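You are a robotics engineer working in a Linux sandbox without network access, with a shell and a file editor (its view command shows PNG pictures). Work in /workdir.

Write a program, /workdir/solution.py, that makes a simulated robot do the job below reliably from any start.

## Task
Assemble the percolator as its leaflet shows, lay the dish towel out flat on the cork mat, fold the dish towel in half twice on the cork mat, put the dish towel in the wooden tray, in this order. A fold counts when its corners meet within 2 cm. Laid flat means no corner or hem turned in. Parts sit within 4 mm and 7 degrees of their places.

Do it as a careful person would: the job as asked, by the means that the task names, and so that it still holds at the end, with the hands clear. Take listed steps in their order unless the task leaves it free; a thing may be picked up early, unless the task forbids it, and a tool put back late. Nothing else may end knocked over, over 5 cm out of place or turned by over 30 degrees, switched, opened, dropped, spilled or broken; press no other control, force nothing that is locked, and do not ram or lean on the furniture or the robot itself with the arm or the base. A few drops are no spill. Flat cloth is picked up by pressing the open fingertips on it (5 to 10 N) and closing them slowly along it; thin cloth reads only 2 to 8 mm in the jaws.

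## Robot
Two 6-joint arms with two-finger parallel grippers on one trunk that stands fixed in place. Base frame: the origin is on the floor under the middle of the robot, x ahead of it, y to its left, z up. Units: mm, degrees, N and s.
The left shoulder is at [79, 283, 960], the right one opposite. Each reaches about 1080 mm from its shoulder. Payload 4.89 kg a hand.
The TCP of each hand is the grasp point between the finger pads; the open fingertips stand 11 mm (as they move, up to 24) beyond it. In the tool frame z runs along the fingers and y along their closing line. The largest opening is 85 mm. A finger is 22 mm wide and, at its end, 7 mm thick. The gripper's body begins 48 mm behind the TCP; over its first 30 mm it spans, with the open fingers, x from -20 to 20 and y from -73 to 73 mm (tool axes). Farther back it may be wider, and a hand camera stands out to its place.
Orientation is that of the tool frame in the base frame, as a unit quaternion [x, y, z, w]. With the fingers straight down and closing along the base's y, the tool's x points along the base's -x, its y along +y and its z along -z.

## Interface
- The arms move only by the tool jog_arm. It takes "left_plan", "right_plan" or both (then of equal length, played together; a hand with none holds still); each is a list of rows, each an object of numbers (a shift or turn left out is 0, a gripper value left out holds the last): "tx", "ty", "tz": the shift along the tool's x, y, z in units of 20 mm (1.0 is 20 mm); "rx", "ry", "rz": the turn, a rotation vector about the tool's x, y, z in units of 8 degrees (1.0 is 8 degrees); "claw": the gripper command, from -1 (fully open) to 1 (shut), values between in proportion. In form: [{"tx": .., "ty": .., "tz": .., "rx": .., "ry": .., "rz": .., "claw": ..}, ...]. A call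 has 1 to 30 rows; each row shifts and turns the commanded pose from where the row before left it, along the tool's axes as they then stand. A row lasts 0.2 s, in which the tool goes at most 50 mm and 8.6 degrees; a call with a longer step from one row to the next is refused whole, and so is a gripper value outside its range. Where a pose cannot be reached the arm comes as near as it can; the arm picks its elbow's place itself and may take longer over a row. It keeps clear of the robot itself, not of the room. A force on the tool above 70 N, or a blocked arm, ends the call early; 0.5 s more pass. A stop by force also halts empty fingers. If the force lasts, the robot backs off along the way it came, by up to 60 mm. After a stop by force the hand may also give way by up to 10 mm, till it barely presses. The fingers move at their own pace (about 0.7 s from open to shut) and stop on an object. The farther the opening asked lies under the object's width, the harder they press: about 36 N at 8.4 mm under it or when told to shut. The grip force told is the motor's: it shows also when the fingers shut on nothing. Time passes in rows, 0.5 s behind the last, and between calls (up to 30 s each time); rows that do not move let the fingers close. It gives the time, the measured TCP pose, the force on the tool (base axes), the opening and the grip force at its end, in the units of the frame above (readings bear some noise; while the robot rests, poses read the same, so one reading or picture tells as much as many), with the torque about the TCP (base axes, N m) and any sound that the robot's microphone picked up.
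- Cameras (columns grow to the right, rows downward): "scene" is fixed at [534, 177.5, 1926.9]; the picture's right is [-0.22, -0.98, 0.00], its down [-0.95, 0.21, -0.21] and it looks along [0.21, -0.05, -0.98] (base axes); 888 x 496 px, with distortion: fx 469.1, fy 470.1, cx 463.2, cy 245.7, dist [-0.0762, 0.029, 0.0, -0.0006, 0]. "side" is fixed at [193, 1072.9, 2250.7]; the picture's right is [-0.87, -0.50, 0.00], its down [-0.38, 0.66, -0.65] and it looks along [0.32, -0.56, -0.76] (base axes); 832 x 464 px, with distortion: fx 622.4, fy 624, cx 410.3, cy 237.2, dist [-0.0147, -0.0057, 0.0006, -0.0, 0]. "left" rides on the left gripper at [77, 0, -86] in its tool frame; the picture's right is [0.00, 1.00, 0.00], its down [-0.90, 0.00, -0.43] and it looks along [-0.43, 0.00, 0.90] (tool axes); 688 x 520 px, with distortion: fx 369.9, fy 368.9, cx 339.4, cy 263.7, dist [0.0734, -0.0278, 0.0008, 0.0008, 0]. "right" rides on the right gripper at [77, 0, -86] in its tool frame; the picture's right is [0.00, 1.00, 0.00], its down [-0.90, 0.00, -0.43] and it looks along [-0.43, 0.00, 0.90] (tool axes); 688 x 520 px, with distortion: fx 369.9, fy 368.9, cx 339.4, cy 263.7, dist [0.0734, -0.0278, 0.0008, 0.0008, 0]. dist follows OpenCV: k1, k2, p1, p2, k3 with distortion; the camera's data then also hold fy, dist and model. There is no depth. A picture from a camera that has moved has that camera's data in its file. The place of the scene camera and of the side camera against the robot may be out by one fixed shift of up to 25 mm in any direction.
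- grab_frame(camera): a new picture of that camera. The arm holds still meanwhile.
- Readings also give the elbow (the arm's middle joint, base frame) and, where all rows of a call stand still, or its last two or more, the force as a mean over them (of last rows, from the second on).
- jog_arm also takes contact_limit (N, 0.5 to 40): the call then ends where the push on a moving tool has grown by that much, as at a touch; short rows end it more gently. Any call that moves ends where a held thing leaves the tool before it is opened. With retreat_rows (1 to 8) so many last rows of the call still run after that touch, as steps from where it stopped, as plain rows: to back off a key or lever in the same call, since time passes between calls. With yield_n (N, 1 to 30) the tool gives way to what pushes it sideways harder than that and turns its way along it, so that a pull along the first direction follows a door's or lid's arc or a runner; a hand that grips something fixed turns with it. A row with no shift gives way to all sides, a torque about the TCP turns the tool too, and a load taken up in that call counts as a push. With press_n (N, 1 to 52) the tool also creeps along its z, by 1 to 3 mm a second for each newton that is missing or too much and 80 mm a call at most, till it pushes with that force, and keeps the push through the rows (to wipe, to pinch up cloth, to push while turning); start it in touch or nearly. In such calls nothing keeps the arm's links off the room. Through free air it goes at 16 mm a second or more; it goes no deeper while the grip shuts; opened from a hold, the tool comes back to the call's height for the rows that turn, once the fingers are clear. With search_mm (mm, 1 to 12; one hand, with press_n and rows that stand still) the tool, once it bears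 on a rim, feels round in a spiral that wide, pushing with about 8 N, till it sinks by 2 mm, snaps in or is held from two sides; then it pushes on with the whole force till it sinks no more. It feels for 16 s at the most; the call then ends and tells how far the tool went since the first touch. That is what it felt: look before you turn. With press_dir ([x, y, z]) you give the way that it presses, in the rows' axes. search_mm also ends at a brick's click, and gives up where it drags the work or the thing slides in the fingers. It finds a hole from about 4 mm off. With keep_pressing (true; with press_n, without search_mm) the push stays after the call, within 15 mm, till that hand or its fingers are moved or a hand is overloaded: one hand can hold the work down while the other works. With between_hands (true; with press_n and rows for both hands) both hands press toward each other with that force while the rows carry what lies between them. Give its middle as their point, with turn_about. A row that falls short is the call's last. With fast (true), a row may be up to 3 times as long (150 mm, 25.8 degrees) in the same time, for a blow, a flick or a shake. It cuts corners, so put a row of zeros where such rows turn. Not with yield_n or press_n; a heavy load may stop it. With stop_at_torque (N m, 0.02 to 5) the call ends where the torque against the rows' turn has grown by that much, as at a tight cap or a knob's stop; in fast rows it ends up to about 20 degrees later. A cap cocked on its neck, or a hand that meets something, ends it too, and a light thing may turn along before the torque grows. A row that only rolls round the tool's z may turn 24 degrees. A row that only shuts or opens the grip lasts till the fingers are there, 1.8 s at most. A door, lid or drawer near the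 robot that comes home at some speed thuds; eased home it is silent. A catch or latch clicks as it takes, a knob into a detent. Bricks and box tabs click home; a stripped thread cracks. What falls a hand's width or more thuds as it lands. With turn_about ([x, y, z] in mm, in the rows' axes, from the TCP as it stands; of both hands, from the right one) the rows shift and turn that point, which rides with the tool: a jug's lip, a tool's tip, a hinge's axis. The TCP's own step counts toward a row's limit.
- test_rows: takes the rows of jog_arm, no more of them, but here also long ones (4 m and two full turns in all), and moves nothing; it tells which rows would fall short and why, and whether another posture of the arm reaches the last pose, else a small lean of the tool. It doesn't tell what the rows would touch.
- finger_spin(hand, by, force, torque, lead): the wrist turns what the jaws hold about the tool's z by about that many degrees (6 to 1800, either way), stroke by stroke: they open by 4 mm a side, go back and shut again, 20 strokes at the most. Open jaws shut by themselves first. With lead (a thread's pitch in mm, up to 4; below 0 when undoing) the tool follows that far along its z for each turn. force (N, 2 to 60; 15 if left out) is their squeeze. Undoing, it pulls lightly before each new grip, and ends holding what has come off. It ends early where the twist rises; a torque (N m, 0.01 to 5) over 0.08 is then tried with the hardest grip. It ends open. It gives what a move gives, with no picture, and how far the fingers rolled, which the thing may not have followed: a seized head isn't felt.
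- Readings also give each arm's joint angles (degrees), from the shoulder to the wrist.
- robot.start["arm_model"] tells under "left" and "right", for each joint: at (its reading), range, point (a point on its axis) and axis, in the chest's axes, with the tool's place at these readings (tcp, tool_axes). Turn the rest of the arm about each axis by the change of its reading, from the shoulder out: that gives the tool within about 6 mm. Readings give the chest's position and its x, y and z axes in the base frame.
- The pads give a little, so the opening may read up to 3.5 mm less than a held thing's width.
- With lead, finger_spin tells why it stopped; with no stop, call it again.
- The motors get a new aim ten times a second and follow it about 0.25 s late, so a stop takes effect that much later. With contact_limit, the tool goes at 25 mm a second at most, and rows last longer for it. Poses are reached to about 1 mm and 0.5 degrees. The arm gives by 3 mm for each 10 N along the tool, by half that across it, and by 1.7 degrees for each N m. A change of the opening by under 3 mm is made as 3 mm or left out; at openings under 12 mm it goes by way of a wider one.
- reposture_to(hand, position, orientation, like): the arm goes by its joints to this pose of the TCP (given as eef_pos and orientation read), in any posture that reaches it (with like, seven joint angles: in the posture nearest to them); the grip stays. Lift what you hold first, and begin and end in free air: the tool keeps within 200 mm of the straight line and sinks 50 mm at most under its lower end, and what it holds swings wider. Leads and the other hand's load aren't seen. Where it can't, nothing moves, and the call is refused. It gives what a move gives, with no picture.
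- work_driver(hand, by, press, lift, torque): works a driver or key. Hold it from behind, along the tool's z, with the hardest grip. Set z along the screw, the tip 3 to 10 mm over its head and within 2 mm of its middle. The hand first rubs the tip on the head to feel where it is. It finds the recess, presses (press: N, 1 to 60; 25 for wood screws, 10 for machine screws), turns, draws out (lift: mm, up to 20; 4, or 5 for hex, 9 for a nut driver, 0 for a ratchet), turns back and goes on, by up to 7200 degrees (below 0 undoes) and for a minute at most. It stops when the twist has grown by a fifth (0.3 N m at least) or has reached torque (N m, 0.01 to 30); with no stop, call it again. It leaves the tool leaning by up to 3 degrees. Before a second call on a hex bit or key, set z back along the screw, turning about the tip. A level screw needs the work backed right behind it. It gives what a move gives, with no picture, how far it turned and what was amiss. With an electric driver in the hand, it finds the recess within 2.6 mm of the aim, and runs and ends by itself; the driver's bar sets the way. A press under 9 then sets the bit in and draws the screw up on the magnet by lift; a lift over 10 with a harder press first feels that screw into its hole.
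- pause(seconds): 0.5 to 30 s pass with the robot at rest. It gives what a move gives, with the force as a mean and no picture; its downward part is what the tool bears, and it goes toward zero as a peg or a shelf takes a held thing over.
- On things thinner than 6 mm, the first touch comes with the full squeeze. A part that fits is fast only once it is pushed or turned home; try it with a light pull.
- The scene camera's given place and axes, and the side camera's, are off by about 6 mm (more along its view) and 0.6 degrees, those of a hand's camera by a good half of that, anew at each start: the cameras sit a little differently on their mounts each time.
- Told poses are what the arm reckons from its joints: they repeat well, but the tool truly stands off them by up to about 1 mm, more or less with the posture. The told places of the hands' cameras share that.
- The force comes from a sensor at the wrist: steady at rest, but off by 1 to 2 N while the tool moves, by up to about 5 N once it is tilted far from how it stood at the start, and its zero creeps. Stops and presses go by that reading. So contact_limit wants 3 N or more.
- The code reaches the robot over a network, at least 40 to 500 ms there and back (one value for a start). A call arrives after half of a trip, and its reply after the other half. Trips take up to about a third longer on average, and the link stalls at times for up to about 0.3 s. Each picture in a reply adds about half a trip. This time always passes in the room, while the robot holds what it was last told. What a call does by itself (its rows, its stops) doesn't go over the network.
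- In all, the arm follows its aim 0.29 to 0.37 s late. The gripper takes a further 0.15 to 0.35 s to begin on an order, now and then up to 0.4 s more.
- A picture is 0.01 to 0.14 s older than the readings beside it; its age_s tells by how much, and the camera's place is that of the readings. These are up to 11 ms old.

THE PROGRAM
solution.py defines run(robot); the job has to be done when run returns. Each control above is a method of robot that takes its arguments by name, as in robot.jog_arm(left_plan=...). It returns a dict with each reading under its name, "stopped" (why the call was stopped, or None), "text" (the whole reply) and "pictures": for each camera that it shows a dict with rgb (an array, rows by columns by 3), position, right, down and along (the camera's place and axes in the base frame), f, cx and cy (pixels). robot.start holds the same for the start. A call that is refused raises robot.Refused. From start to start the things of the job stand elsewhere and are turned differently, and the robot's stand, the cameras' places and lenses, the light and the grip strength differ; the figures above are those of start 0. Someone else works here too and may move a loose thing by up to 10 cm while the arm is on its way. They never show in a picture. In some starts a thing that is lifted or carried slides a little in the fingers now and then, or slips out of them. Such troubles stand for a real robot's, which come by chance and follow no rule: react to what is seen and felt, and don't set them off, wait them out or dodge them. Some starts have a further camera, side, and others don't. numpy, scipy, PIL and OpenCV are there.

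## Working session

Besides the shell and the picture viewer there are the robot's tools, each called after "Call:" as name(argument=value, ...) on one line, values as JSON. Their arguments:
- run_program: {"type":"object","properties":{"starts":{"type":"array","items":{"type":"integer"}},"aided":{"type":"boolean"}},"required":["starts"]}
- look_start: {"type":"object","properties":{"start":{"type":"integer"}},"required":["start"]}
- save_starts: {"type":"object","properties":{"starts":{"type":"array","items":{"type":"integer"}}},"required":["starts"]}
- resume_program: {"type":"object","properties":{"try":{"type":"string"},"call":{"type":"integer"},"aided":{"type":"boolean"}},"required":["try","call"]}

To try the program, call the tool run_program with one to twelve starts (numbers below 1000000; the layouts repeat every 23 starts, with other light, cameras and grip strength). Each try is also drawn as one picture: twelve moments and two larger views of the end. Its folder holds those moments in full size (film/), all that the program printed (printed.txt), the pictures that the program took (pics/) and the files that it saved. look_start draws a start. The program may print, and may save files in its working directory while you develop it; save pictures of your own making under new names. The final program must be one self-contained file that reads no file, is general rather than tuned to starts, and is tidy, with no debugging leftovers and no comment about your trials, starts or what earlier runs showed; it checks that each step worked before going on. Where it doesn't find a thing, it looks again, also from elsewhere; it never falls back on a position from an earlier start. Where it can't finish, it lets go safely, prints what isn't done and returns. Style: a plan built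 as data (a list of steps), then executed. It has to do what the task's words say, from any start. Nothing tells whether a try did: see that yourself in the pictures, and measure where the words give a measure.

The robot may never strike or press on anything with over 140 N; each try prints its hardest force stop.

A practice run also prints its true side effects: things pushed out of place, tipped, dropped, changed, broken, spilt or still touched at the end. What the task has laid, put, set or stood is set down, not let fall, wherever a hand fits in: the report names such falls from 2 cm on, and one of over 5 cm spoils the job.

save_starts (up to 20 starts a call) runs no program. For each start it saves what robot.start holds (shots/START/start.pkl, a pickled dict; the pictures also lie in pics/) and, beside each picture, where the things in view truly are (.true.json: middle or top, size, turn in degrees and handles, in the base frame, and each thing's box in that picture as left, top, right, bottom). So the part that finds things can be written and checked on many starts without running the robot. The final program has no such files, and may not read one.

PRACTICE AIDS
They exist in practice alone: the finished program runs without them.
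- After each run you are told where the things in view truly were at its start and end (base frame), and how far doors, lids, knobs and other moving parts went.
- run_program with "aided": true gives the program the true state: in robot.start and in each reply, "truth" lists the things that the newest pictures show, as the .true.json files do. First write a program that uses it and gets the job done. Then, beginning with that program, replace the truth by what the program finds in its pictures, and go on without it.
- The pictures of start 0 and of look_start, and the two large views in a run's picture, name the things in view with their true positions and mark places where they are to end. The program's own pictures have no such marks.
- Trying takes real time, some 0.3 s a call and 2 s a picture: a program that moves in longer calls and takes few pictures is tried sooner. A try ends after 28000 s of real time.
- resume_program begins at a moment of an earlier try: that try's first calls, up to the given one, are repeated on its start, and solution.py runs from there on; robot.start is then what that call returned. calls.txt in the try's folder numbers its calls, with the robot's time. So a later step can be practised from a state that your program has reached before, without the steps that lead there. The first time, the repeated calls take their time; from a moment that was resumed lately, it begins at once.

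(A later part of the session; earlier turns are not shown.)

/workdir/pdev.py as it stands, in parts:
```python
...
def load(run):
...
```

```bash
cd /workdir && cat p/50_towel.py
```

```text
# ---------------------------------------------------------------- handling the towel

HANG_HEIGHT = 1500.0
EMPTY_GRIP, JAMMED_GRIP = 0.8, 8.0
CORNER_PINCH, CREASE_PINCH = 36.0, 42.0
OVERHANG, PRESS_INSET = 18.0, 34.0
DEBUG = False


def laying_way(end, way, hanging, drag):
    """Fingertip places that brush the hanging cloth onto the surface and draw it out toward 'end'."""
    stations = ((hanging + drag + 25, hanging + 25), (hanging + drag - 5, hanging - 8),
                (hanging - 15, hanging - 28), (30, 26), (0, 0))
    return [end - back * way + height * UP for back, height in stations]


class Towel:
    """Spreading, folding and stowing the towel."""

    def __init__(self, arms, table):
        self.arms, self.table = arms, table
        self.last_lay = 0
        self.spot = self.open_side = None

    @property
    def middle(self):
        """Where the towel is spread: on the mat, toward the side away from the percolator."""
        return self.table.mat.middle + (-28, -45)

    def view(self, middle=None):
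        middle = self.middle if middle is None else middle
        for height in (LOOK_HEIGHT, LOOK_HEIGHT + 130):
            try:
                seen = LyingTowel(self.table.overview(middle, height), middle, self.table.mat_z + 2)
            except Trouble:
                if height > LOOK_HEIGHT:
                    raise
                continue
            if seen.whole:
                break
            middle = np.array([middle[0], seen.middle[1]])
        shape = seen.rectangle()
        note_towel(self.arms, "view")
        note("  seen", shape.middle, "b%.0f %.0fx%.0f flaw %.0f area %.2f" % (shape.bearing, shape.length, shape.width, seen.flaw(shape), seen.area / 126000), seen.whole)
        return seen

    def holds(self, hands):
        return all(EMPTY_GRIP < self.arms.opening(hand) < 14 for hand in hands)

    def pinch(self, grips, opening, layers=1, side_by_side=False, force=8, apart=0):
        """Pinches up a ridge of cloth with each hand at its (place, bearing of the camera).

        A hand that cannot reach upright leans about its closing line, so that both fingertips bear.
        Hands that work side by side lean alike.
        """
        tips_z = self.table.mat_z + 2 + 1.5 * layers

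        def pose(hand, angle):
            place, camera = grips[hand]
            return by_fingertips(at(place, tips_z), lean(down(camera + 180), 180 + wrap(camera - 180, 180), angle))

        def least_lean(hand):
            angles = sorted(range(-24, 25, 2), key=abs)
            return next((a for a in angles if arm_plane(hand, *pose(hand, a))[1] <= LONGEST_STRETCH - 2), 0)

        leans = {hand: least_lean(hand) for hand in grips}
        if side_by_side:
            far = max(grips, key=lambda hand: grips[hand][0][0])
            leans = {hand: max(leans.values()) + (0 if hand == far else apart) for hand in grips}
        poses = {hand: pose(hand, leans[hand]) for hand in grips}
        self.arms.move({hand: [(place + 130 * UP, frame), (place + 25 * UP, frame)]
                        for hand, (place, frame) in poses.items()}, opening=opening)
        self.arms.move(poses, pace=15)
        self.arms.pinch(grips, force)
        note_towel(self.arms, "pinched")
        if not self.holds(grips):
            raise Trouble("the fingers shut without cloth")

    def let_go(self):
        """Lowers whatever cloth the hands hold onto the mat, opens them and lifts them clear."""
        for hand in SIDE:
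            if self.holds([hand]) and self.arms.place(hand)[2] > self.table.mat_z + 60:
                self.lower(hand)
        self.arms.grip(SIDE, 45)
        self.arms.move({hand: self.arms.shifted(hand, max(0, self.table.mat_z + 170 - self.arms.place(hand)[2]) * UP)
                        for hand in SIDE})

    def lower(self, hand):
        other, side = OTHER[hand], SIDE[hand]
        height = max(self.arms.place(hand)[2], self.table.mat_z + 200)
        aside = at(self.middle + (-60, -side * 330), self.table.mat_z + 330)
        if self.holds([other]):
            aside = at(self.middle + (0, -side * 130), self.table.mat_z + 45)
        self.arms.move({hand: [(at(self.middle + (60, side * 100), height), lean(facing(hand), 180, 30)),
                               (at(self.middle + (0, side * 100), self.table.mat_z + 45), facing(hand))],
                        other: [(at(aside, height), lean(facing(other), 180, 30)), (aside, facing(other))]})

    # -- from a heap to two flaps

    def hang_pose(self, hand):
        place = at([self.middle[0], np.clip(self.table.mat.middle[1], -50, 40)], HANG_HEIGHT)
        return place, self.held(hand, 60, 25)

    @staticmethod
    def held(hand, tilt, inward=0):
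        """The frame in which a hand holds hanging cloth: fingers tipped forward and turned inward."""
        yaw = -SIDE[hand] * inward
        return lean(facing(hand, yaw), yaw + 180, tilt)

    @staticmethod
    def level_view(hand, point, inward, distance):
        frame = ahead(-SIDE[hand] * inward, 65)
        return point - distance * heading(-SIDE[hand] * inward) - frame @ CAMERA_PLACE, frame

    def hang_up(self, hand, first):
        """Raises the held towel, by way of the pose 'first', while the other hand turns to watch it."""
        place, frame = self.hang_pose(hand)
        watcher = OTHER[hand]
        self.arms.move({hand: [first, (place, frame)],
                        watcher: [self.arms.shifted(watcher, 0), self.level_view(watcher, at(place, 1080), 35, 400)]},
                       ramp=6, rest=4)
        if not self.holds([hand]):
            raise Trouble("the towel slipped out of the fingers")

    def lowest_corner(self, hand):
        """Where the hanging towel's lowest corner is, from level views of it."""
        guess, rays = at(self.arms.place(OTHER[hand]), 1080), []
        for inward, distance in ((35, 400), (55, 300), (15, 300), (45, 260), (25, 260)):
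            self.arms.move({hand: self.level_view(hand, guess, inward, distance)}, rest=2, opening=FULL_OPENING)
            ray = hanging_tip(self.arms.look(hand), guess)
            if ray is None:
                continue
            rays.append(ray)
            if len(rays) < 3:
                guess[2] = ray[0][2] + ray[1][2] * gap(guess, ray[0]) / np.hypot(*ray[1][:2])
                guess[2] = np.clip(guess[2], HANG_HEIGHT - 560, HANG_HEIGHT - 200)
                continue
            point, miss = min((meeting_point(some) for some in combinations(rays, 3)), key=lambda found: found[1])
            note("  tip", point, "miss %.1f" % miss, len(rays))
            if miss < 6 and gap(point, guess) < 160:
                return point
        raise Trouble("the hanging towel's lowest corner was not found")

    def take_lowest_corner(self, hand):
        """Grips that corner; gives the distance between the hands."""
        frame = ahead(-35 * SIDE[hand], 85)
        for _ in range(3):
            place = self.lowest_corner(hand) + 16 * UP - 6 * frame[:, 2]
            note_towel(self.arms, "hanging")
            self.arms.move({hand: [(place - 110 * frame[:, 2], frame), (place, frame)]}, ramp=2, rest=1)
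            self.arms.grip([hand], 0)
            if self.holds([hand]):
                return float(np.linalg.norm(self.arms.place("left") - self.arms.place("right")))
            self.arms.move({hand: self.arms.shifted(hand, -120 * frame[:, 2])}, opening=FULL_OPENING, rest=3)
        raise Trouble("the hanging corner could not be gripped")

    def hand_over(self, taker, span):
        """The taker becomes the upper hand; the other lets go below it."""
        giver, side = OTHER[taker], SIDE[taker]
        line, span = at(self.hang_pose(taker)[0], 1190), min(0.8 * span, 330)
        across = np.array([0.0, side, 0.0])
        self.arms.move({taker: [(line + span / 2 * across, self.held(taker, 70, 30)),
                                (line + 20 * across, self.held(taker, 60, 25))],
                        giver: [(line - span / 2 * across, self.held(giver, 60, 30)),
                                (line + 20 * across - 0.7 * span * (across + UP), self.held(giver, 50, 30))]})
        self.arms.grip([giver], FULL_OPENING)
        self.hang_up(taker, self.arms.shifted(taker, 60 * UP))

    def open_out(self, seen):
        """Gets hold of two opposite corners and lays the towel down between them, in two flaps."""
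        self.last_lay = 0
        reach = np.linalg.norm(seen.outline - seen.middle, axis=1) - 0.3 * (seen.outline[:, 0] - seen.middle[0])
        edge = seen.outline[np.argmax(reach)]
        near = seen.grid.xy[seen.mask & (np.linalg.norm(seen.grid.xy - edge, axis=2) < 70)].mean(axis=0)
        inward = unit(near - edge)
        place = edge + 35 * inward
        upper = "left" if place[1] > 60 else "right"
        yaw = wrap(angle_of(inward), 180)
        aside = at(self.middle + (-150, -SIDE[upper] * 380), self.table.mat_z + 300)
        self.arms.move({OTHER[upper]: (aside, ahead(SIDE[upper] * 30, 40)),
                        upper: (at(place, self.table.mat_z + 150), down(yaw))}, opening=65)
        self.arms.move({upper: (at(place, self.table.mat_z + 60), down(yaw))})
        self.arms.move({upper: (at(place, self.table.mat_z + 10), down(yaw))}, contact=4)
        self.arms.pinch([upper])
        if not self.holds([upper]):
            raise Trouble("the fingers shut without cloth")
        self.hang_up(upper, self.arms.shifted(upper, 130 * UP))
        for turn_over in range(4):
            span = self.take_lowest_corner(OTHER[upper])
            note("  span", round(span))
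            if turn_over > 0 and span > TOWEL_LENGTH:
                break
            upper = OTHER[upper]
            self.hand_over(upper, span)
        else:
            raise Trouble("no two opposite corners were caught")
        line, mat = self.hang_pose(upper)[0], self.table.mat.middle

        def way(hand, side):
            y = max(mat[1] - 20, -90) + side * span / 2
            between = [line[0] + 30, line[1] + side * 170, 1250 if hand == upper else 1100]
            stations = ((90, 306, 50), (140, 256, 50), (-160, 31, 35))
            return [(np.array(between), self.held(hand, 68, 15))] + [
                (np.array([mat[0] + x, y, self.table.mat_z + z]), self.held(hand, tilt)) for x, z, tilt in stations]

        self.arms.move({hand: way(hand, side) for hand, side in SIDE.items()}, pace=38, ramp=3)
        note_towel(self.arms, "diagonal")
        self.arms.grip(SIDE, 35)
        self.arms.move({hand: [self.arms.shifted(hand, np.array([-20, 20 * side, 25])),
                               self.arms.shifted(hand, np.array([-20, 20 * side, 130]))] for hand, side in SIDE.items()})

    # -- from a long hem to flat

    @staticmethod
    def corner_grip(seen, hem, tip, other_tip, slant):
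        """Where to pinch one end of a hem, and the way from the outer finger to the inner one."""
        along = unit(other_tip.place - tip.place)
        way = np.cos(np.radians(slant)) * along - np.sin(np.radians(slant)) * hem.outward
        outer = tip.place + (9 + slant / 9) * along - 14 * hem.outward
        for _ in range(12):
            if seen.depth_at([outer])[0] < 7:
                outer = outer + 1.5 * heading(tip.inward)[:2]
        return outer + CORNER_PINCH / 2 * way, way

    def lay_by_hem(self, seen, hem):
        """Lifts the towel by both ends of a long hem and draws it out over the mat."""
        slant, release = RND.choice([(0, 'press'), (0, 'press'), (0, 'air'), (45, 'press')])
        tips = dict(zip(SIDE, sorted(hem.tips, key=lambda tip: -tip.place[1])))
        grips = {hand: self.corner_grip(seen, hem, tips[hand], tips[OTHER[hand]], slant) for hand in SIDE}
        note("  hem", [(t.place, round(t.angle)) for t in tips.values()], "merit %.2f" % hem.merit, slant, release)
        span = gap(grips["left"][0], grips["right"][0]) - CORNER_PINCH * np.cos(np.radians(slant)) + 4
        self.last_lay = 1 if hem.outward[0] > 0 else -1
        way = self.last_lay * heading(0)
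        swing = wrap(angle_of(way) - angle_of(hem.outward))
        cameras = {hand: 180 + wrap(angle_of(grips[hand][1]) + swing - 90, 180) for hand in SIDE}
        self.pinch({hand: (grips[hand][0], cameras[hand] - swing) for hand in SIDE}, CORNER_PINCH)
        height = 5 if release == 'press' else 14
        end = at(self.middle, self.table.mat_z + height) + (TOWEL_WIDTH / 2 - 14 - slant / 3) * way
        stations = laying_way(end, way, TOWEL_WIDTH - 20 - height - slant / 2, 40)
        ways = {hand: [by_fingertips(station + (0, side * span / 2, 0), down(cameras[hand] + 180)) for station in stations]
                for hand, side in SIDE.items()}
        lifts = {hand: self.arms.shifted(hand, 90 * UP - 25 * at(hem.outward, 0)) for hand in SIDE}
        self.arms.move({hand: [lifts[hand], (ways[hand][0][0] + 25 * UP, ways[hand][0][1])] for hand in SIDE},
                       pace=38, ramp=3, rest=2)
        note_towel(self.arms, "hung")
        self.arms.move(ways, pace=35, ramp=2)
        note_towel(self.arms, "laid"); self.arms.look("right")
        self.arms.smooth_open({hand: -heading(angle_of(grips[hand][1]) + swing) for hand in SIDE}, CORNER_PINCH + 8,
                              4 if release == 'press' else 0)
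        self.arms.move({hand: self.arms.shifted(hand, 90 * UP) for hand in SIDE})

    def lies_as(self, seen, length, width, slack):
        shape = seen.rectangle()
        return max(abs(shape.length - length), abs(shape.width - width), seen.flaw(shape) - 3) <= slack

    def spread(self, attempt):
        passes = 0
        for _ in range(7):
            seen = self.view()
            if self.lies_as(seen, TOWEL_LENGTH, TOWEL_WIDTH, 8):
                return
            hems = seen.hems()
            note("  hems", [(round(h.merit, 2), round(angle_of(h.outward))) for h in hems[:4]])
            hems = [hem for hem in hems if hem.merit > 0.3 and seen.area > 0.45 * TOWEL_LENGTH * TOWEL_WIDTH]
            if hems and passes < 4:
                passes += 1
                self.lay_by_hem(seen, max(hems, key=lambda hem: hem.merit - 0.2 * self.last_lay * hem.outward[0]))
            else:
                passes = 0
                self.open_out(seen)
        raise Trouble("the towel would not lie flat")

    # -- taking an edge by its faces

    def slide(self, ways, opening=0.0):
        """Presses the fingertips on the cloth and slides it; each way is a list of (place, frame)."""
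        def poses(way, height):
            return [by_fingertips(at(place, self.table.mat_z + height), frame, opening) for place, frame in way]

        self.arms.move({hand: poses(way[:1], 110) + poses(way[:1], 35) for hand, way in ways.items()}, opening=opening)
        self.arms.move({hand: poses(way[:1], 6) for hand, way in ways.items()}, pace=15)
        self.arms.move({hand: poses(way[1:], 6) for hand, way in ways.items()}, pace=12, press=7, rest=1)
        self.arms.move({hand: self.arms.shifted(hand, 60 * UP) for hand in ways})

    def splayed(self, hand, tilt, splay):
        """The frame for an edge that runs along y, the wrist set outward by splay."""
        return lean(self.held(hand, 90, splay), 0, 90 - tilt)

    def grip_faces(self, ys, splay=0):
        """Grips, at these y, the cloth that hangs over the table's front edge."""
        def way(hand, tilt):
            frame = self.splayed(hand, tilt, splay)
            tips = np.array([self.table.front - 1 - splay / 6, ys[hand], self.table.mat_z - 2])
            return [by_fingertips(tips + (-40, 0, 75), self.splayed(hand, 45, splay)),
                    by_fingertips(tips - 40 * frame[:, 2], frame), by_fingertips(tips, frame)]

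        def flattest(hand):
            ways = [way(hand, tilt) for tilt in range(80, 49, -2)]
            return next((w for w in ways if max(arm_plane(hand, *pose)[2] for pose in w) < SHARPEST_BEND), ways[-1])

        self.arms.move({hand: flattest(hand) for hand in ys}, pace=30, opening=64)
        if DEBUG: [self.arms.look(h) for h in ys]
        self.arms.grip(ys, 0)
        note_towel(self.arms, "pinched")
        if not self.holds(ys):
            raise Trouble("the fingers shut without cloth")

    def take_near_edge(self, corners, inset):
        """Slides the edge between two corners over the table's front and grips it near both ends."""
        along = unit(corners["left"] - corners["right"])
        inward = np.array([along[1], -along[0]])
        middle, half = (corners["left"] + corners["right"]) / 2, gap(*corners.values()) / 2 - inset
        goal = np.array([self.table.front - OVERHANG, middle[1]])
        self.slide({hand: [(middle + side * half * along + PRESS_INSET * inward, facing(hand, angle_of(inward))),
                           (goal + (PRESS_INSET, side * (half + 1)), facing(hand))] for hand, side in SIDE.items()})
        note_towel(self.arms, "slid")
        return {hand: middle[1] + side * half for hand, side in SIDE.items()}

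    @staticmethod
    def ends(corners, near):
        """The left and the right one of the two near or the two far corners."""
        pair = sorted(sorted(corners, key=lambda corner: corner[0], reverse=not near)[:2], key=lambda corner: -corner[1])
        return dict(zip(SIDE, pair))

    def lay_by_near_edge(self, seen):
        """Takes the near hem by its faces, lifts the towel and draws it out toward the robot."""
        ys = self.take_near_edge(self.ends(seen.corners(), near=True), 16)
        self.grip_faces(ys)
        half, depth = (ys["left"] - ys["right"]) / 2, OVERHANG - 2
        end = at(self.middle, self.table.mat_z + 7) - (TOWEL_WIDTH / 2 - depth - 3, 0, 0)
        stations = laying_way(end, heading(180), TOWEL_WIDTH - depth - 7, 25)
        stations = [np.array([self.table.front + 60, ys["left"] - half, self.table.mat_z + 170]), stations[0] + 20 * UP] + stations
        ways = {hand: [by_fingertips(station + (0, side * half, 0), self.held(hand, tilt))
                       for station, tilt in zip(stations, (50, 40, 40, 40, 40, 48, 52))] for hand, side in SIDE.items()}
        self.arms.move({hand: way[:2] for hand, way in ways.items()}, pace=38, ramp=3, rest=2)
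        note_towel(self.arms, "hung")
        self.arms.move({hand: way[2:] for hand, way in ways.items()}, pace=35, ramp=2)
        self.release(SIDE, heading(180))

    def release(self, hands, way):
        """Opens the fingers on an edge just laid down and strokes it flat along the way."""
        note_towel(self.arms, "laid")
        self.arms.move({hand: self.arms.shifted(hand, 3 * UP) for hand in hands}, opening=18, rest=3)
        self.arms.move({hand: [self.arms.shifted(hand, 30 * way + 2 * UP), self.arms.shifted(hand, 38 * way + 80 * UP)]
                        for hand in hands}, pace=25)

    # -- folding

    def fold_once(self, attempt):
        """Lifts the towel along its middle line, so that it hangs in half, and lays it down."""
        shape = self.view().rectangle()
        far = "left" if shape.middle[1] > 0 else "right"
        way = heading(90 * SIDE[far])
        crease, span = wrap(shape.bearing + 90, 180), shape.width - 50
        middle, hanging = at(shape.middle, self.table.mat_z), shape.length / 2 - CREASE_PINCH / 2

        def pair(point, bearing, tilt=0, reach=span + 1):
            frame = lean(down(bearing), angle_of(way), tilt)
            return {hand: by_fingertips(point + (1 if hand == far else -1) * reach / 2 * heading(bearing), frame) for hand in SIDE}

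        def through(pairs):
            return {hand: [poses[hand] for poses in pairs] for hand in SIDE}

        self.arms.move(through([pair(middle + (-30, 0, 200), -45 * -SIDE[far], 0, span + 70),
                                pair(middle + (-30, 0, 160), crease, 0, span + 20)]), opening=CREASE_PINCH)
        self.pinch({hand: (shape.middle + (1 if hand == far else -1) * span / 2 * heading(crease)[:2], crease + 180)
                    for hand in SIDE}, CREASE_PINCH, side_by_side=True)
        self.spot = np.array([self.table.mat.middle[0] - MAT_SIZE[0] / 2 + TOWEL_WIDTH / 2 + 10, 55 * SIDE[far]])
        self.open_side = -SIDE[far]
        end = at(self.spot, self.table.mat_z + 8) + (shape.length / 4 - CREASE_PINCH / 2) * way
        stations = laying_way(end, way, hanging - 8, 25)
        top = stations[0][2] - middle[2] + 8
        self.arms.move(through([pair(middle + (-12, 0, 0.55 * top), crease), pair(middle + (-20, 0, top), crease, 10),
                                pair(stations[0] + 8 * UP, 0, 30)]), pace=30, ramp=3, rest=2)
        note_towel(self.arms, "hung")
        self.arms.move(through([pair(station, 0, tilt) for station, tilt in zip(stations, (30, 30, 30, 30, 35))]), pace=30, ramp=2)
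        note_towel(self.arms, "laid")
        self.arms.move({hand: self.arms.shifted(hand, 5 * UP) for hand in SIDE}, opening=24, rest=2)
        self.arms.move({hand: [self.arms.shifted(hand, 25 * way + 10 * UP), self.arms.shifted(hand, 40 * way + 90 * UP)]
                        for hand in SIDE})
        self.arms.move(through([pair(at(self.spot + (-30, 0), self.table.mat_z + 230), 45 * SIDE[far], 0, span + 70)]))

    def fold_again(self, attempt):
        """Takes the near edge by its faces and carries it over onto the far one."""
        inset, depth = 22, OVERHANG - 2
        ys = self.take_near_edge(self.ends(self.view(self.spot).corners(), near=True), inset)
        goals = self.ends(self.view(self.spot - (60, 0)).corners(), near=False)
        self.grip_faces(ys, 9)
        along = unit(goals["left"] - goals["right"])
        onward = np.array([along[1], -along[0], 0])
        goal = (goals["left"] + goals["right"]) / 2 - (depth + 1) * onward[:2]
        half, ways = (ys["left"] - ys["right"]) / 2, {}
        for hand, side in SIDE.items():
            start = np.array([self.table.front - 2, ys[hand], self.table.mat_z])
            end = at(goal + side * half * along, self.table.mat_z + 9)
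            ways[hand] = [by_fingertips(start + part * (end - start) + height * UP, self.splayed(hand, tilt, 9))
                          for part, height, tilt in zip((.12, .3, .5, .72, .9, 1), (45, 90, 118, 95, 50, 0), (55, 30, 5, -12, -12, -12))]
        self.arms.move(ways, pace=22, ramp=2)
        if DEBUG: [self.arms.look(h) for h in SIDE]
        self.release(SIDE, onward)
        self.spot = (goals["left"] + goals["right"]) / 2 - (TOWEL_WIDTH / 4, 0)

    # -- into the tray

    def draw_open_end(self, shape, outward, goal):
        """Draws the bundle by its open end, in a curve, till that end faces the robot at 'goal'."""
        start = shape.middle + (shape.length / 2 - PRESS_INSET) * heading(outward)[:2]
        goal = goal + (PRESS_INSET, 0)
        bend = wrap(180 - outward)
        pull = start + gap(start, goal) * 0.4 * heading(outward)[:2], goal + (gap(start, goal) * 0.4, 0)
        way = []
        for part in np.linspace(0, 1, 6):
            weights = [(1 - part) ** 3, 3 * (1 - part) ** 2 * part, 3 * (1 - part) * part ** 2, part ** 3]
            way.append((weights @ np.array([start, *pull, goal]), down(-bend * (1 - min(1, 1.25 * part)))))
        self.slide({"right": way}, FULL_OPENING)
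        note_towel(self.arms, "slid")

    def stow(self, attempt):
        def aside():
            self.arms.move({"left": (at(self.middle + (-170, 400), self.table.mat_z + 300), facing("left"))})

        shape = self.view(self.spot).rectangle()
        aside()
        tray = self.table.find_tray()
        goal = np.array([self.table.front + 40, shape.middle[1] + self.open_side * 150])
        self.draw_open_end(shape, 90 * self.open_side + wrap(shape.bearing - 90, 180), goal)
        shape = self.view(goal + (100, 0)).rectangle()
        aside()
        goal = np.array([self.table.front - OVERHANG, shape.middle[1] - 0.5 * shape.length * np.sin(np.radians(shape.bearing))])
        self.draw_open_end(shape, 180 + shape.bearing, goal)
        if DEBUG: self.view(goal + (100, 0)); aside()
        offset = -self.open_side * -12
        self.grip_faces({"right": goal[1] + offset})
        depth, floor = OVERHANG - 2, self.table.mat_z - MAT_THICKNESS + TRAY_FLOOR
        hanging = shape.length - depth - 12
        end = at(tray.middle + (depth + 8 - shape.length / 2, offset), floor + 12)
        stations = [np.array([self.table.front + 40, goal[1] + offset, floor + 120]),
                    np.array([self.table.front + 150, goal[1] + offset, floor + hanging + 75]),
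                    end + (hanging + 5, 0, hanging + 63), end + (hanging + 5, 0, hanging + 5), end + (hanging - 15, 0, hanging - 22),
                    end + (22, 0, 20), end]
        way = [by_fingertips(station, self.held("right", tilt)) for station, tilt in zip(stations, (55, 30, 25, 25, 25, 25, 25))]
        self.arms.move({"right": way[:2]}, pace=28, ramp=3, rest=1)
        note_towel(self.arms, "hung")
        if DEBUG: self.arms.move({'left': viewpoint(stations[1] - 110 * UP, ahead(-45, 55), 330)}, rest=2); self.arms.look('left')
        self.arms.move({"right": way[2:3]}, pace=28, ramp=4, rest=3)
        note_towel(self.arms, "over")
        self.arms.move({"right": way[3:]}, pace=22, ramp=2)
        note_towel(self.arms, "laid")
        self.arms.move({"right": self.arms.shifted("right", 3 * UP)}, opening=18, rest=3)
        self.arms.move({"right": [self.arms.shifted("right", np.array([-22, 0, 14])), self.arms.shifted("right", np.array([-30, 0, 90]))]}, pace=20)
        self.arms.move({"right": viewpoint(at(tray.middle + (25, 0), floor), ahead(0, 18), 380)}, rest=2, opening=FULL_OPENING)
        self.arms.look("right")
        note_towel(self.arms, "stowed")
```

```bash
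cd /workdir && cat x/base.py x/e5.py; ls x; cat dev.py pdev.py t_part.py mock.py mock2.py lr.sh mp.py dev_run_towel.py; ls runs
```

```text
def corners(arms):
    for t in arms.state.get('truth', []):
        if t['name'] == 'dish towel': return np.array(t['own_corners'])

def setup(robot, mat=(810.4, 38.7), left=(-.2, .3, -.1, -1.4, -3.3, -4.8), right=(0, -.2, -.2, -.9, .8, -2.1)):
    arms = Arms(robot); table = Table(arms); towel = Towel(arms, table)
    arms.mounts['left'][:] = left; arms.mounts['right'][:] = right
    table.mat = Rectangle(np.array(mat), 0, *MAT_SIZE); table.mat_z = 743.8; table.front = 589.0
    return arms, table, towel

def rub(arms, shifts, force, pace=10.0, spin=0):
    n = int(np.ceil(max([abs(spin) / 6] + [np.linalg.norm(s) / pace for s in shifts.values()])))
    rows = {}
    for h, s in shifts.items():
        rows[h] = [{"tx": 0.0}] * 2
        for k in range(n):
            fr = turn(UP, spin * k / n) @ arms.frame(h)
            rows[h].append({**dict(zip(("tx", "ty", "tz"), (np.asarray(s, float) @ fr / n / 20).tolist())), "rz": -spin / n / 8})
        rows[h].append({"tx": 0.0})
    arms.jog(rows, press_n=force)

def run(robot):
    import traceback, os
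    if os.path.exists('/workdir/queue.txt'):
        Q = open('/workdir/queue.txt').read().split('\n')
        if Q[0]: V.update(eval(Q[0])); open('/workdir/queue.txt', 'w').write('\n'.join(Q[1:])); note('STEP', V)
    try: experiment(robot)
    except Exception: note('EXC', traceback.format_exc())

def experiment(robot):
    arms, table, towel = setup(robot)
    towel.spot = np.array([767., -50]); towel.open_side = 1
    towel.fold_again(0); note_towel(arms, 'done')
base.py
e1.py
e2.py
e3.py
e4.py
e5.py
import json, glob, cv2, numpy as np, importlib, sys
def build(parts=None):
    src = ''.join(open(f).read() for f in sorted(glob.glob('/workdir/p/*.py')))
    ns = {'__name__': 'sol'}; import types; m = types.ModuleType('sol'); sys.modules['sol'] = m
    open('/tmp/sol_dev.py', 'w').write(src); exec(compile(src, '/tmp/sol_dev.py', 'exec'), m.__dict__); return m
S = build()
def shot(path, opening=85, mount=None):
    path = path.replace('.png', ''); c = json.load(open(path + '.json')); c['rgb'] = cv2.imread(path + '.png')[:, :, ::-1]
    return S.Shot(c, path.split('_')[-1], opening, np.zeros(6) if mount is None else mount)
def pics(run, cam=''): return sorted(glob.glob(f'/workdir/runs/{run}/pics/*{cam}.png'))
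def show(ims, n, w=1900, out='/workdir/v/m.png'):
    from montage import montage
    ims = [np.clip(i if i.ndim == 3 else np.dstack([i] * 3), 0, 255).astype(np.uint8)[:, :, ::-1].copy() for i in ims]
    H = max(i.shape[0] for i in ims); W = max(i.shape[1] for i in ims)
    ims = [cv2.copyMakeBorder(i, 0, H - i.shape[0], 0, W - i.shape[1], 0) for i in ims]
    cv2.imwrite(out, montage(ims, n, w))
def truth(n):
    T = {}
    for f in glob.glob(f'/workdir/shots/{n}/pics/*.true.json'):
        d = json.load(open(f)); d = d if isinstance(d, list) else d['things']
        for t in d: T[t['name']] = t
    return T
np.set_printoptions(precision=2, suppress=True, linewidth=200)
from dev import *
import re,pickle,os
S.note=lambda *a:None
def load(run):
    fs=pics(run)[4:] if any('side' in f for f in pics(run)) else pics(run)[3:]
    cache=f'/tmp/{run}.pkl'; n=int(run.split('start')[1]); T=truth(n); mat=np.array(T['cork mat']['top'])
    if os.path.exists(cache): M=pickle.load(open(cache,'rb'))
    else:
        M={h:np.zeros(6) for h in S.SIDE}; S.calibrate([shot(f,85,M['left' if 'left' in f else 'right']) for f in fs[:8]],M,mat[:2],744.); pickle.dump(M,open(cache,'wb'))
    W=[85,85,85,21,8,8,8,17,27,13,13,23,29,15,15,25,37,23,23,33]
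    return [shot(f,w,M['left']) for f,w in zip(fs[8:],W)],T
from pdev import *
C={'pump stem':[(37,2),(37,2),(3.7,126)],'coffee basket':[(4.4,35),(28.8,36),(26.3,35.5)],'spreader plate':[(4.5,11.5),(28.8,2)],'coffee pot lid':[(45,7),(37.5,19.5),(12,34)],'coffee pot':[(43,113.5),(40,113.5)]}
near={'pump stem':(3,4),'coffee basket':(8,9),'spreader plate':(12,13),'coffee pot lid':(16,17),'coffee pot':(2,7,11,15)}
for run in ('006_start1','006_start6','006_start19','006_start22'):
    sh,T=load(run); mat=np.array(T['cork mat']['top'][:2]); print(run)
    for name,circ in C.items():
        c=np.array(T[name]['centre'][:2],float)
        if name=='coffee pot': c-=11.5*S.heading(T[name]['yaw'])[:2]
        s,p=S.find_circles(sh[:2],circ,740,mat+[-20,430],230,1.0)
        others=[S.find_circles(sh[:2],circ,740,np.array(T[o]['centre'][:2],float),15,1.0)[0] for o in C if o!=name]
        o=f'{name:16s} {s:.2f} {p-c} others {max(others):.2f} |'
        for v in near[name]:
            if v<len(sh): s,p=S.find_circles([sh[v]],circ,740,c,6,.3); o+=f' {s:.2f} {p-c}'
        print(o)
from dev import *
from scipy.spatial.transform import Rotation as Rot
class Fake:
    class Refused(Exception): pass
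    def __init__(s):
        s.p={'left':np.array([580.,356,1070]),'right':np.array([549.,-114,1072])}; s.R={h:S.down() for h in s.p}; s.w={h:85. for h in s.p}; s.t=0; s.worst={}; s.start=s.state(); s.held=3.
    def state(s):
        d={'stopped':None,'time_s':s.t}
        for h in s.p: d[h+'_eef_pos']=s.p[h].tolist(); d[h+'_orientation']=Rot.from_matrix(s.R[h]).as_quat().tolist(); d[h+'_width']=s.w[h]; d[h+'_ft_force']=[0,0,0]
        return d
    def jog_arm(s,left_plan=None,right_plan=None,**k):
        n=len(left_plan or right_plan); assert n<=30
        for i in range(n):
            for h,pl in (('left',left_plan),('right',right_plan)):
                if not pl: continue
                r=pl[i]; t=20*np.array([r.get(a,0) for a in('tx','ty','tz')]); q=8*np.array([r.get(a,0) for a in('rx','ry','rz')])
                assert np.linalg.norm(t)<=50 and np.linalg.norm(q)<=8.6,(t,q)
                s.p[h]=s.p[h]+s.R[h]@t; s.R[h]=s.R[h]@Rot.from_rotvec(q,degrees=True).as_matrix()
                if 'claw' in r: s.w[h]=max((1-r['claw'])*42.5,s.held)
                b,st,bend=S.arm_plane(h,s.p[h],s.R[h]); ax=S.heading(b+90); d5=S.unit(np.cross(s.R[h][:,2],ax))
                roll=np.degrees(np.arctan2(np.cross(d5,-s.R[h][:,0])@-s.R[h][:,2],d5@-s.R[h][:,0]))
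                for nm,v in (('roll',abs(roll)),('stretch',st),('bend',bend),('-sing',-np.linalg.norm(np.cross(s.R[h][:,2],ax)))): s.worst[h[0]+nm]=round(max(s.worst.get(h[0]+nm,-1e9),v),2)
            s.worst['-gap']=round(max(s.worst.get('-gap',-1e9),-np.linalg.norm(s.p['left']-s.p['right'])))
        s.t+=n*.2+.5; return s.state()
    def report(s,tag): print(tag,'t%.0f'%s.t,{k:float(v) for k,v in s.worst.items()}); s.worst={}
S.note_state=lambda a:None; S.note_towel=lambda a,t:None
if __name__=='__main__':
  def pair(run,a,b): return [shot(f'runs/{run}/pics/{a:03d}_left'),shot(f'runs/{run}/pics/{b:03d}_right')]
  flat=S.LyingTowel(pair('011_start3',107,108),[780,30],746); print(flat.rectangle(),flat.flaw(flat.rectangle()),[round(h.merit,2) for h in flat.hems()])
  part=S.LyingTowel(pair('007_start19',60,61),[780,30],746); print([(round(h.merit,2),h.outward) for h in part.hems()])
  S.note=lambda *a:None
  for my in (-110,90):
    r=Fake(); A=S.Arms(r); A.look=lambda h:None; T=S.Table(A); T.mat=S.Rectangle(np.array([810.,my]),0,400,560); T.mat_z=744; W=S.Towel(A,T)
    ov=lambda m=None: T.overview(W.middle if m is None else m)
    ov(); r.report('overview')
    def low(hand):
        g=S.at(A.place(S.OTHER[hand]),1020)
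        for i,d in ((35,400),(55,300),(15,300)): A.move({hand:W.level_view(hand,g,i,d)},opening=85)
        return g
    W.lowest_corner=low
    W.open_out(part); r.report('open_out'); ov()
    for hem in flat.hems()[:2]+part.hems()[:1]: W.lay_by_hem(flat,hem); ov(); r.report('hem')
    class V:
        def __init__(s,*a): s.r=S.Rectangle(*a)
        def rectangle(s): return s.r
    W.view=lambda m=None:(ov(m),V(W.middle,90,420,300))[1]; W.fold_once(0); r.report('fold1')
    W.view=lambda m=None:(ov(m),V(W.landing,60 if my>50 else -60,300,210))[1]; W.fold_again(0); r.report('fold2')
    T.find_tray=lambda:S.Rectangle(np.array([790.,my-423]),0,285,225)
    W.view=lambda m=None:(ov(m),V(W.landing-(25,0),90,210,150))[1]
    W.stow(0); r.report('stow')
    W.let_go()
from mock import *
S.note=lambda *a:None
class V:
    def __init__(s,*a): s.r=S.Rectangle(np.array(a[0],float),*a[1:])
    def rectangle(s): return s.r
    def corners(s): return list(s.r.corners())
for my in (-110,-10,40,90):
    r=Fake(); A=S.Arms(r); A.look=lambda h:None; T=S.Table(A); T.mat=S.Rectangle(np.array([810.,my]),0,400,560); T.mat_z=744; T.front=588; W=S.Towel(A,T)
    ov=lambda m=None: T.overview(W.middle if m is None else m)
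    print(my); ov(); W.lay_by_near_edge(V(W.middle,90,414,293)); r.report('edge')
    W.view=lambda m=None:(ov(m),V(W.middle,90,420,300))[1]; W.fold_once(0); r.report('fold1')
    Q=[V(W.spot,0,296,208),V((562+148,W.spot[1]),0,296,208)]; W.view=lambda m=None:(ov(m),Q.pop(0))[1]; W.fold_again(0); r.report('fold2')
    T.find_tray=lambda:S.Rectangle(np.array([790.,my-423]),0,285,225)
    Q=[V(W.spot,90,208,150),V((735,W.spot[1]+W.open_side*140),5,208,150),None]; W.stow(0); r.report('stow')
#!/bin/bash
# log of the newest run: towel lines and the move before each
cd /workdir; d=${1:-$(ls -d runs/*|tail -1)}; grep -B1 -E "^(TOWEL|EXC|TROUBLE|STEP|  |<)" $d/log.txt | grep -v -E "^--|overview" | sed -E 's/stopped in row [0-9]+ //; s/; the comm[a-z ]*//' | cut -c1-${2:-135}
import cv2,glob,sys
from montage import montage
def m(run,names,n=4,w=1900,out='v/m.png'):
    ims=[]
    fs=sorted(glob.glob(f'runs/{run}/pics/*.png'))
    for k in names:
        f=fs[k]; i=cv2.imread(f)
        if 'left' in f or 'right' in f: i=i[::-1,::-1].copy()
        else: i=cv2.resize(i,(688,520))
        cv2.putText(i,f.split('/')[-1],(5,25),0,0.9,(0,255,255),2); ims.append(i)
    cv2.imwrite(out,montage(ims,n,w))
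if __name__=='__main__':
    m(sys.argv[1],[int(a) for a in sys.argv[4:]],int(sys.argv[2]),int(sys.argv[3]))


def run(robot):
    import traceback, random
    arms = Arms(robot); table = Table(arms); towel = Towel(arms, table)
    table.survey(0)
    def attempt(f, n, *a):
        for k in range(n):
            if _t.time() - note_state.t0 > 1700: return False
            note('STEP', f.__name__, k, *a)
            try:
                f(k, *a); return True
            except Trouble as e:
                note('TROUBLE', e)
                try: towel.let_go()
                except Trouble as e: note('TROUBLE2', e)
        return False
    try:
        if attempt(towel.spread, 3) and attempt(towel.fold_once, 2) and attempt(towel.fold_again, 3): attempt(towel.stow, 2)
    except Exception:
        note('EXC', traceback.format_exc())
003_start0
004_start0
005_start0
006_start1
006_start19
006_start22
006_start6
007_start1
007_start19
007_start20
007_start3
007_start6
007_start8
008_start3
009_start3
010_start3
011_start3
012_start3
013_start3
014_start3
015_start0
015_start1
015_start19
015_start20
015_start22
015_start3
015_start6
015_start8
016_start0
016_start1
016_start19
016_start20
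016_start22
016_start3
016_start6
016_start8
017_start10
017_start11
017_start12
017_start13
017_start14
017_start2
017_start4
017_start5
017_start7
017_start9
018_start2
019_start2
020_start2
021_start2
022_start2
023_start2
024_start2
025_start2
026_start2
027_start2
028_start2
029_start2
```

View /workdir/start0/pics/000_scene.png

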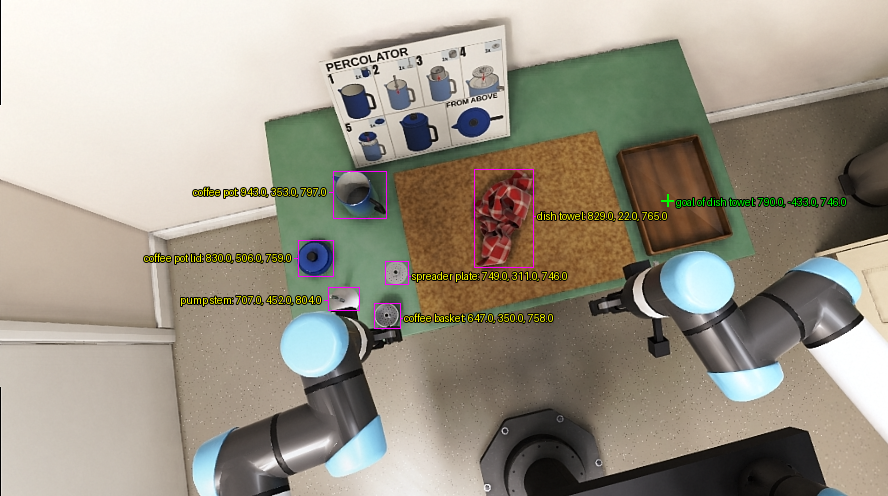

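```bash
cd /workdir && ls shots/0 shots/0/* | head -30; python3 - <<'E'
import json,glob
f=sorted(glob.glob('shots/0/**/*.true.json',recursive=True))
print(f)
d=json.load(open([x for x in f if 'scene' in x][0]))
for t in (d if isinstance(d,list) else d.get('things',d)): print(t)
E
```

```text
shots/0/start.pkl

shots/0:
pics
start.pkl

shots/0/pics:
000_left.json
000_left.png
000_left.true.json
000_right.json
000_right.png
000_right.true.json
000_scene.json
000_scene.png
000_scene.true.json
000_side.json
000_side.png
000_side.true.json
['shots/0/pics/000_left.true.json', 'shots/0/pics/000_right.true.json', 'shots/0/pics/000_scene.true.json', 'shots/0/pics/000_side.true.json']
{'name': 'coffee pot', 'centre': [943.0, 353.0, 797.0], 'size': [143.0, 86.0, 115.0], 'yaw': -134.0, 'tilt': 0, 'foot_top_z': [740.0, 855.0], 'box': [333, 171, 386, 218]}
{'name': 'pump stem', 'centre': [707.0, 452.0, 804.0], 'size': [74.0, 74.0, 128.0], 'yaw': -167.0, 'tilt': 0, 'foot_top_z': [740.0, 868.0], 'box': [328, 287, 359, 310]}
{'name': 'coffee basket', 'centre': [647.0, 350.0, 758.0], 'size': [58.0, 58.0, 36.0], 'yaw': 124.0, 'tilt': 0, 'foot_top_z': [740.0, 776.0], 'box': [374, 303, 400, 328]}
{'name': 'spreader plate', 'centre': [749.0, 311.0, 746.0], 'size': [58.0, 58.0, 12.0], 'yaw': 102.0, 'tilt': 0, 'foot_top_z': [740.0, 752.0], 'box': [385, 261, 408, 284]}
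{'name': 'coffee pot lid', 'centre': [830.0, 506.0, 759.0], 'size': [90.0, 90.0, 39.0], 'yaw': 168.0, 'tilt': 0, 'foot_top_z': [740.0, 779.0], 'box': [298, 240, 333, 276]}
{'name': 'dish towel', 'centre': [829.0, 22.0, 765.0], 'corners': [[914.0, -83.0, 745.0], [949.0, -56.0, 747.0], [726.0, 111.0, 750.0], [711.0, 49.0, 758.0]], 'top_z': 812.0, 'own_corners': [[726.0, 111.0, 750.0], [790.0, 33.0, 745.0], [949.0, -56.0, 747.0], [806.0, -34.0, 760.0]], 'lies_open': 0.2, 'box': [474, 169, 533, 267]}
{'name': 'cork mat', 'top': [810.0, -10.0, 744.0], 'size': [560.0, 400.0], 'yaw': -90.0}
{'name': 'wooden tray', 'top': [790.0, -433.0, 746.0], 'size': [210.0, 270.0], 'yaw': -90.0}
```

```bash
cd /workdir && ls src runs/006_start1 runs/006_start1/pics | head -90; cat runs/006_start1/printed.txt | head -60; grep -l "pump stem" src/* x/* *.py
```

```text
runs/006_start1:
calls.txt
film
film.png
pics
printed.txt
solution.py

runs/006_start1/pics:
000_left.json
000_left.png
000_right.json
000_right.png
000_scene.json
000_scene.png
000_side.json
000_side.png
002_left.json
002_left.png
003_right.json
003_right.png
005_left.json
005_left.png
006_right.json
006_right.png
009_left.json
009_left.png
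010_right.json
010_right.png
012_left.json
012_left.png
013_right.json
013_right.png
015_left.json
015_left.png
018_left.json
018_left.png
020_left.json
020_left.png
023_left.json
023_left.png
028_left.json
028_left.png
032_left.json
032_left.png
034_left.json
034_left.png
039_left.json
039_left.png
043_left.json
043_left.png
048_left.json
048_left.png
051_left.json
051_left.png
056_left.json
056_left.png
059_left.json
059_left.png
064_left.json
064_left.png
068_left.json
068_left.png
072_left.json
072_left.png
076_left.json
076_left.png
081_left.json
081_left.png
084_left.json
084_left.png
089_left.json
089_left.png

src:
base0.py
base1.py
cloth_aided.py
e1.py
e2.py
e3.py
e4.py
e5.py
e6.py
e7.py
e8.py
wall 1798160424.3155088
1 move r2 t 2.1  l:[741, 179, 965] F[0, 1, 0] w85.2 r:[742, -200, 966] F[-1, 0, 0] w85.2
4 move r3 t 4.3  l:[728, 148, 902] F[0, 0, 0] w85.2 r:[728, -232, 902] F[-1, 0, 0] w85.2
7 move r3 t 6.7  l:[655, 181, 876] F[1, 0, 2] w85.2 r:[654, -200, 875] F[0, -1, 0] w85.2
10 move r3 t 9.2  l:[727, 212, 902] F[0, 0, 0] w85.2 r:[728, -168, 901] F[0, 1, -1] w85.2
13 move r3 t 11.5  l:[694, 411, 1032] F[0, 1, 0] w85.2 r:[550, -350, 999] F[0, 1, 0] w85.2
15 move r1 t 13.2  l:[844, 409, 1032] F[0, 1, 0] w85.2 r:[550, -351, 999] F[0, 0, 0] w85.2
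17 move r2 t 14.9  l:[936, 334, 922] F[0, 0, 0] w85.2 r:[550, -351, 999] F[0, 0, 0] w85.2
19 move r2 t 17.1  l:[669, 419, 920] F[0, 0, 0] w20.8 r:[550, -350, 999] F[0, 0, 0] w85.2
20 move r1 t 17.9  l:[680, 418, 916] F[0, 0, 0] w20.8 r:[550, -350, 999] F[0, 0, -1] w85.2
22 move r1 t 18.9  l:[669, 419, 902] F[0, 0, 1] w20.8 r:[550, -350, 999] F[0, 0, 0] w85.2
23 move r2 t 20.4  l:[669, 419, 879] F[0, 0, 1] w20.8 r:[550, -350, 999] F[0, 0, -1] w85.2
24 grip r1 t 21.9  l:[669, 419, 879] F[0, 0, 1] w8.0 r:[550, -350, 999] F[0, 0, -1] w85.2
26 move r2 t 23.4  l:[669, 418, 1024] F[0, 0, 0] w8.0 r:[550, -350, 999] F[0, 0, -1] w85.2
{'name': 'pump stem', 'centre': [669.0, 418.0, 949.0], 'size': [74.0, 74.0, 128.0], 'yaw': -92.0, 'tilt': 1, 'foot_top_z': [884.0, 1013.0]}
27 move r3 t 25.8  l:[925, 338, 1025] F[0, 0, 0] w8.0 r:[550, -350, 999] F[-1, 1, 0] w85.2
29 move r2 t 27.7  l:[933, 333, 1002] F[0, 0, 0] w8.0 r:[550, -350, 999] F[0, 0, 0] w85.2
31 move r9 t 33.5 stopped in row 3 (left hand): the force on the tool changed by as much l:[934, 333, 883] F[0, 0, 1] w8.0 r:[550, -350, 999] F[0, 0, 0] w85.2
{'name': 'pump stem', 'centre': [934.0, 333.0, 808.0], 'size': [74.0, 74.0, 128.0], 'yaw': -93.0, 'tilt': 0, 'foot_top_z': [744.0, 873.0]}
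32 grip r3 t 35.4  l:[934, 333, 882] F[0, 0, 1] w16.4 r:[550, -350, 999] F[0, 0, -1] w85.2
33 move r1 t 36.5  l:[933, 334, 935] F[0, 0, 0] w16.4 r:[550, -350, 999] F[0, 0, -1] w85.2
{'name': 'pump stem', 'centre': [933.0, 334.0, 808.0], 'size': [74.0, 74.0, 128.0], 'yaw': -93.0, 'tilt': 0, 'foot_top_z': [744.0, 872.0]} {'name': 'coffee pot', 'centre': [945.0, 334.0, 797.0], 'size': [143.0, 86.0, 115.0], 'yaw': 3.0, 'tilt': 0, 'foot_top_z': [740.0, 855.0]}
35 move r2 t 38.6  l:[661, 321, 921] F[0, 0, 1] w27.6 r:[550, -350, 999] F[0, 0, 0] w85.2
36 move r2 t 39.9  l:[671, 321, 825] F[0, 0, 0] w27.6 r:[550, -350, 999] F[0, 0, -1] w85.2
38 move r1 t 40.8  l:[661, 321, 810] F[0, 0, 0] w27.6 r:[550, -350, 999] F[0, 0, -1] w85.2
39 move r2 t 42.5 stopped in row 1 (left hand): the force on the tool changed by as much l:[662, 321, 794] F[0, 1, 1] w27.6 r:[550, -350, 999] F[0, 0, -1] w85.2
40 grip r2 t 43.9  l:[661, 322, 794] F[0, 0, 1] w12.8 r:[550, -350, 999] F[0, 0, -1] w85.2
42 move r2 t 45.5  l:[661, 321, 931] F[0, 0, 0] w12.8 r:[550, -350, 999] F[0, 1, -1] w85.2
{'name': 'coffee basket', 'centre': [661.0, 321.0, 896.0], 'size': [58.0, 58.0, 36.0], 'yaw': -95.0, 'tilt': 0, 'foot_top_z': [878.0, 914.0]}
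43 move r4 t 47.5  l:[933, 334, 932] F[0, 0, 0] w12.8 r:[550, -351, 1000] F[0, 0, 0] w85.2
45 move r7 t 51.1 stopped in row 2 (left hand): the force on the tool changed by as much l:[933, 333, 869] F[0, 0, 2] w12.8 r:[550, -351, 999] F[0, 0, -1] w85.2
{'name': 'coffee basket', 'centre': [933.0, 333.0, 834.0], 'size': [58.0, 58.0, 36.0], 'yaw': -96.0, 'tilt': 0, 'foot_top_z': [816.0, 852.0]}
46 grip r4 t 52.3  l:[933, 333, 869] F[0, 0, 1] w22.8 r:[550, -351, 999] F[0, 0, 0] w85.2
47 move r1 t 53.3  l:[932, 334, 935] F[1, 0, 0] w22.8 r:[550, -350, 999] F[0, 0, 0] w85.2
{'name': 'coffee basket', 'centre': [933.0, 333.0, 834.0], 'size': [58.0, 58.0, 36.0], 'yaw': -96.0, 'tilt': 0, 'foot_top_z': [816.0, 852.0]} {'name': 'coffee pot', 'centre': [945.0, 334.0, 797.0], 'size': [143.0, 86.0, 115.0], 'yaw': 3.0, 'tilt': 0, 'foot_top_z': [740.0, 855.0]}
49 move r1 t 54.7  l:[808, 315, 920] F[0, 0, 1] w28.8 r:[550, -350, 999] F[0, 0, -1] w85.2
50 move r2 t 55.9  l:[819, 314, 802] F[0, 0, 0] w28.8 r:[550, -351, 999] F[0, 0, 0] w85.2
52 move r1 t 56.9  l:[808, 314, 786] F[0, 0, 1] w28.8 r:[550, -351, 999] F[0, 0, 0] w85.2
53 move r3 t 58.2  l:[808, 314, 767] F[0, 0, 1] w28.8 r:[550, -351, 999] F[0, -1, 0] w85.2
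54 grip r3 t 59.7  l:[808, 314, 767] F[0, 0, 1] w14.8 r:[550, -351, 999] F[0, 0, 0] w85.2
56 move r3 t 61.2  l:[807, 314, 912] F[0, 0, 0] w14.8 r:[550, -350, 999] F[0, 0, 0] w85.2
{'name': 'spreader plate', 'centre': [807.0, 314.0, 891.0], 'size': [58.0, 58.0, 12.0], 'yaw': 23.0, 'tilt': 0, 'foot_top_z': [885.0, 897.0]}
57 move r3 t 62.7  l:[933, 334, 912] F[0, 0, 0] w14.8 r:[550, -350, 999] F[0, 0, 0] w85.2
59 move r6 t 65.1 stopped in row 1 (left hand): the force on the tool changed by as much l:[933, 334, 879] F[0, 0, 1] w14.8 r:[550, -351, 999] F[0, 0, 0] w85.2
{'name': 'spreader plate', 'centre': [933.0, 333.0, 858.0], 'size': [58.0, 58.0, 12.0], 'yaw': 24.0, 'tilt': 0, 'foot_top_z': [852.0, 864.0]}
60 grip r3 t 66.4  l:[933, 334, 879] F[0, 0, 0] w25.2 r:[550, -351, 999] F[0, 0, 0] w85.2
61 move r1 t 67.4  l:[933, 334, 935] F[0, 0, 0] w25.2 r:[550, -350, 999] F[0, 0, 0] w85.2
{'name': 'spreader plate', 'centre': [933.0, 333.0, 858.0], 'size': [58.0, 58.0, 12.0], 'yaw': 24.0, 'tilt': 0, 'foot_top_z': [852.0, 864.0]} {'name': 'coffee pot', 'centre': [945.0, 334.0, 797.0], 'size': [143.0, 86.0, 115.0], 'yaw': 3.0, 'tilt': 0, 'foot_top_z': [740.0, 855.0]}
63 move r2 t 69.2  l:[780, 451, 919] F[0, 0, 0] w37.2 r:[550, -350, 999] F[0, 1, -1] w85.2
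64 move r4 t 70.4  l:[791, 451, 829] F[0, 0, 1] w37.2 r:[550, -351, 999] F[-1, 0, 0] w85.2
66 move r1 t 71.5  l:[786, 451, 812] F[0, 0, 0] w37.2 r:[550, -350, 999] F[0, 0, 0] w85.2
67 move r2 t 73.0  l:[787, 451, 790] F[0, 0, 0] w37.2 r:[550, -351, 999] F[-1, 1, 0] w85.2
68 grip r1 t 74.3  l:[787, 451, 790] F[0, 0, 0] w15.2 r:[550, -351, 999] F[-1, 0, 0] w85.2
70 move r2 t 76.0  l:[787, 451, 935] F[0, 0, 0] w15.2 r:[550, -350, 999] F[-1, 0, 0] w85.2
{'name': 'coffee pot lid', 'centre': [876.0, 448.0, 759.0], 'size': [90.0, 90.0, 39.0], 'yaw': 81.0, 'tilt': 0, 'foot_top_z': [740.0, 779.0]}
71 move r2 t 77.8  l:[933, 334, 934] F[0, 0, 0] w15.2 r:[550, -351, 999] F[-1, 0, -1] w85.2
73 move r3 t 80.3  l:[933, 334, 892] F[0, 0, 1] w15.2 r:[550, -351, 999] F[-1, 0, -1] w85.2
{'name': 'coffee pot lid', 'centre': [876.0, 448.0, 759.0], 'size': [90.0, 90.0, 39.0], 'yaw': 81.0, 'tilt': 0, 'foot_top_z': [740.0, 779.0]}
74 grip r3 t 81.5  l:[933, 334, 892] F[0, 0, 1] w33.2 r:[550, -351, 999] F[-1, 0, -1] w85.2
75 move r1 t 82.5  l:[932, 334, 936] F[0, 0, 0] w33.2 r:[550, -351, 999] F[0, 0, -1] w85.2
src/e1.py
src/e4.py
t_part.py
```

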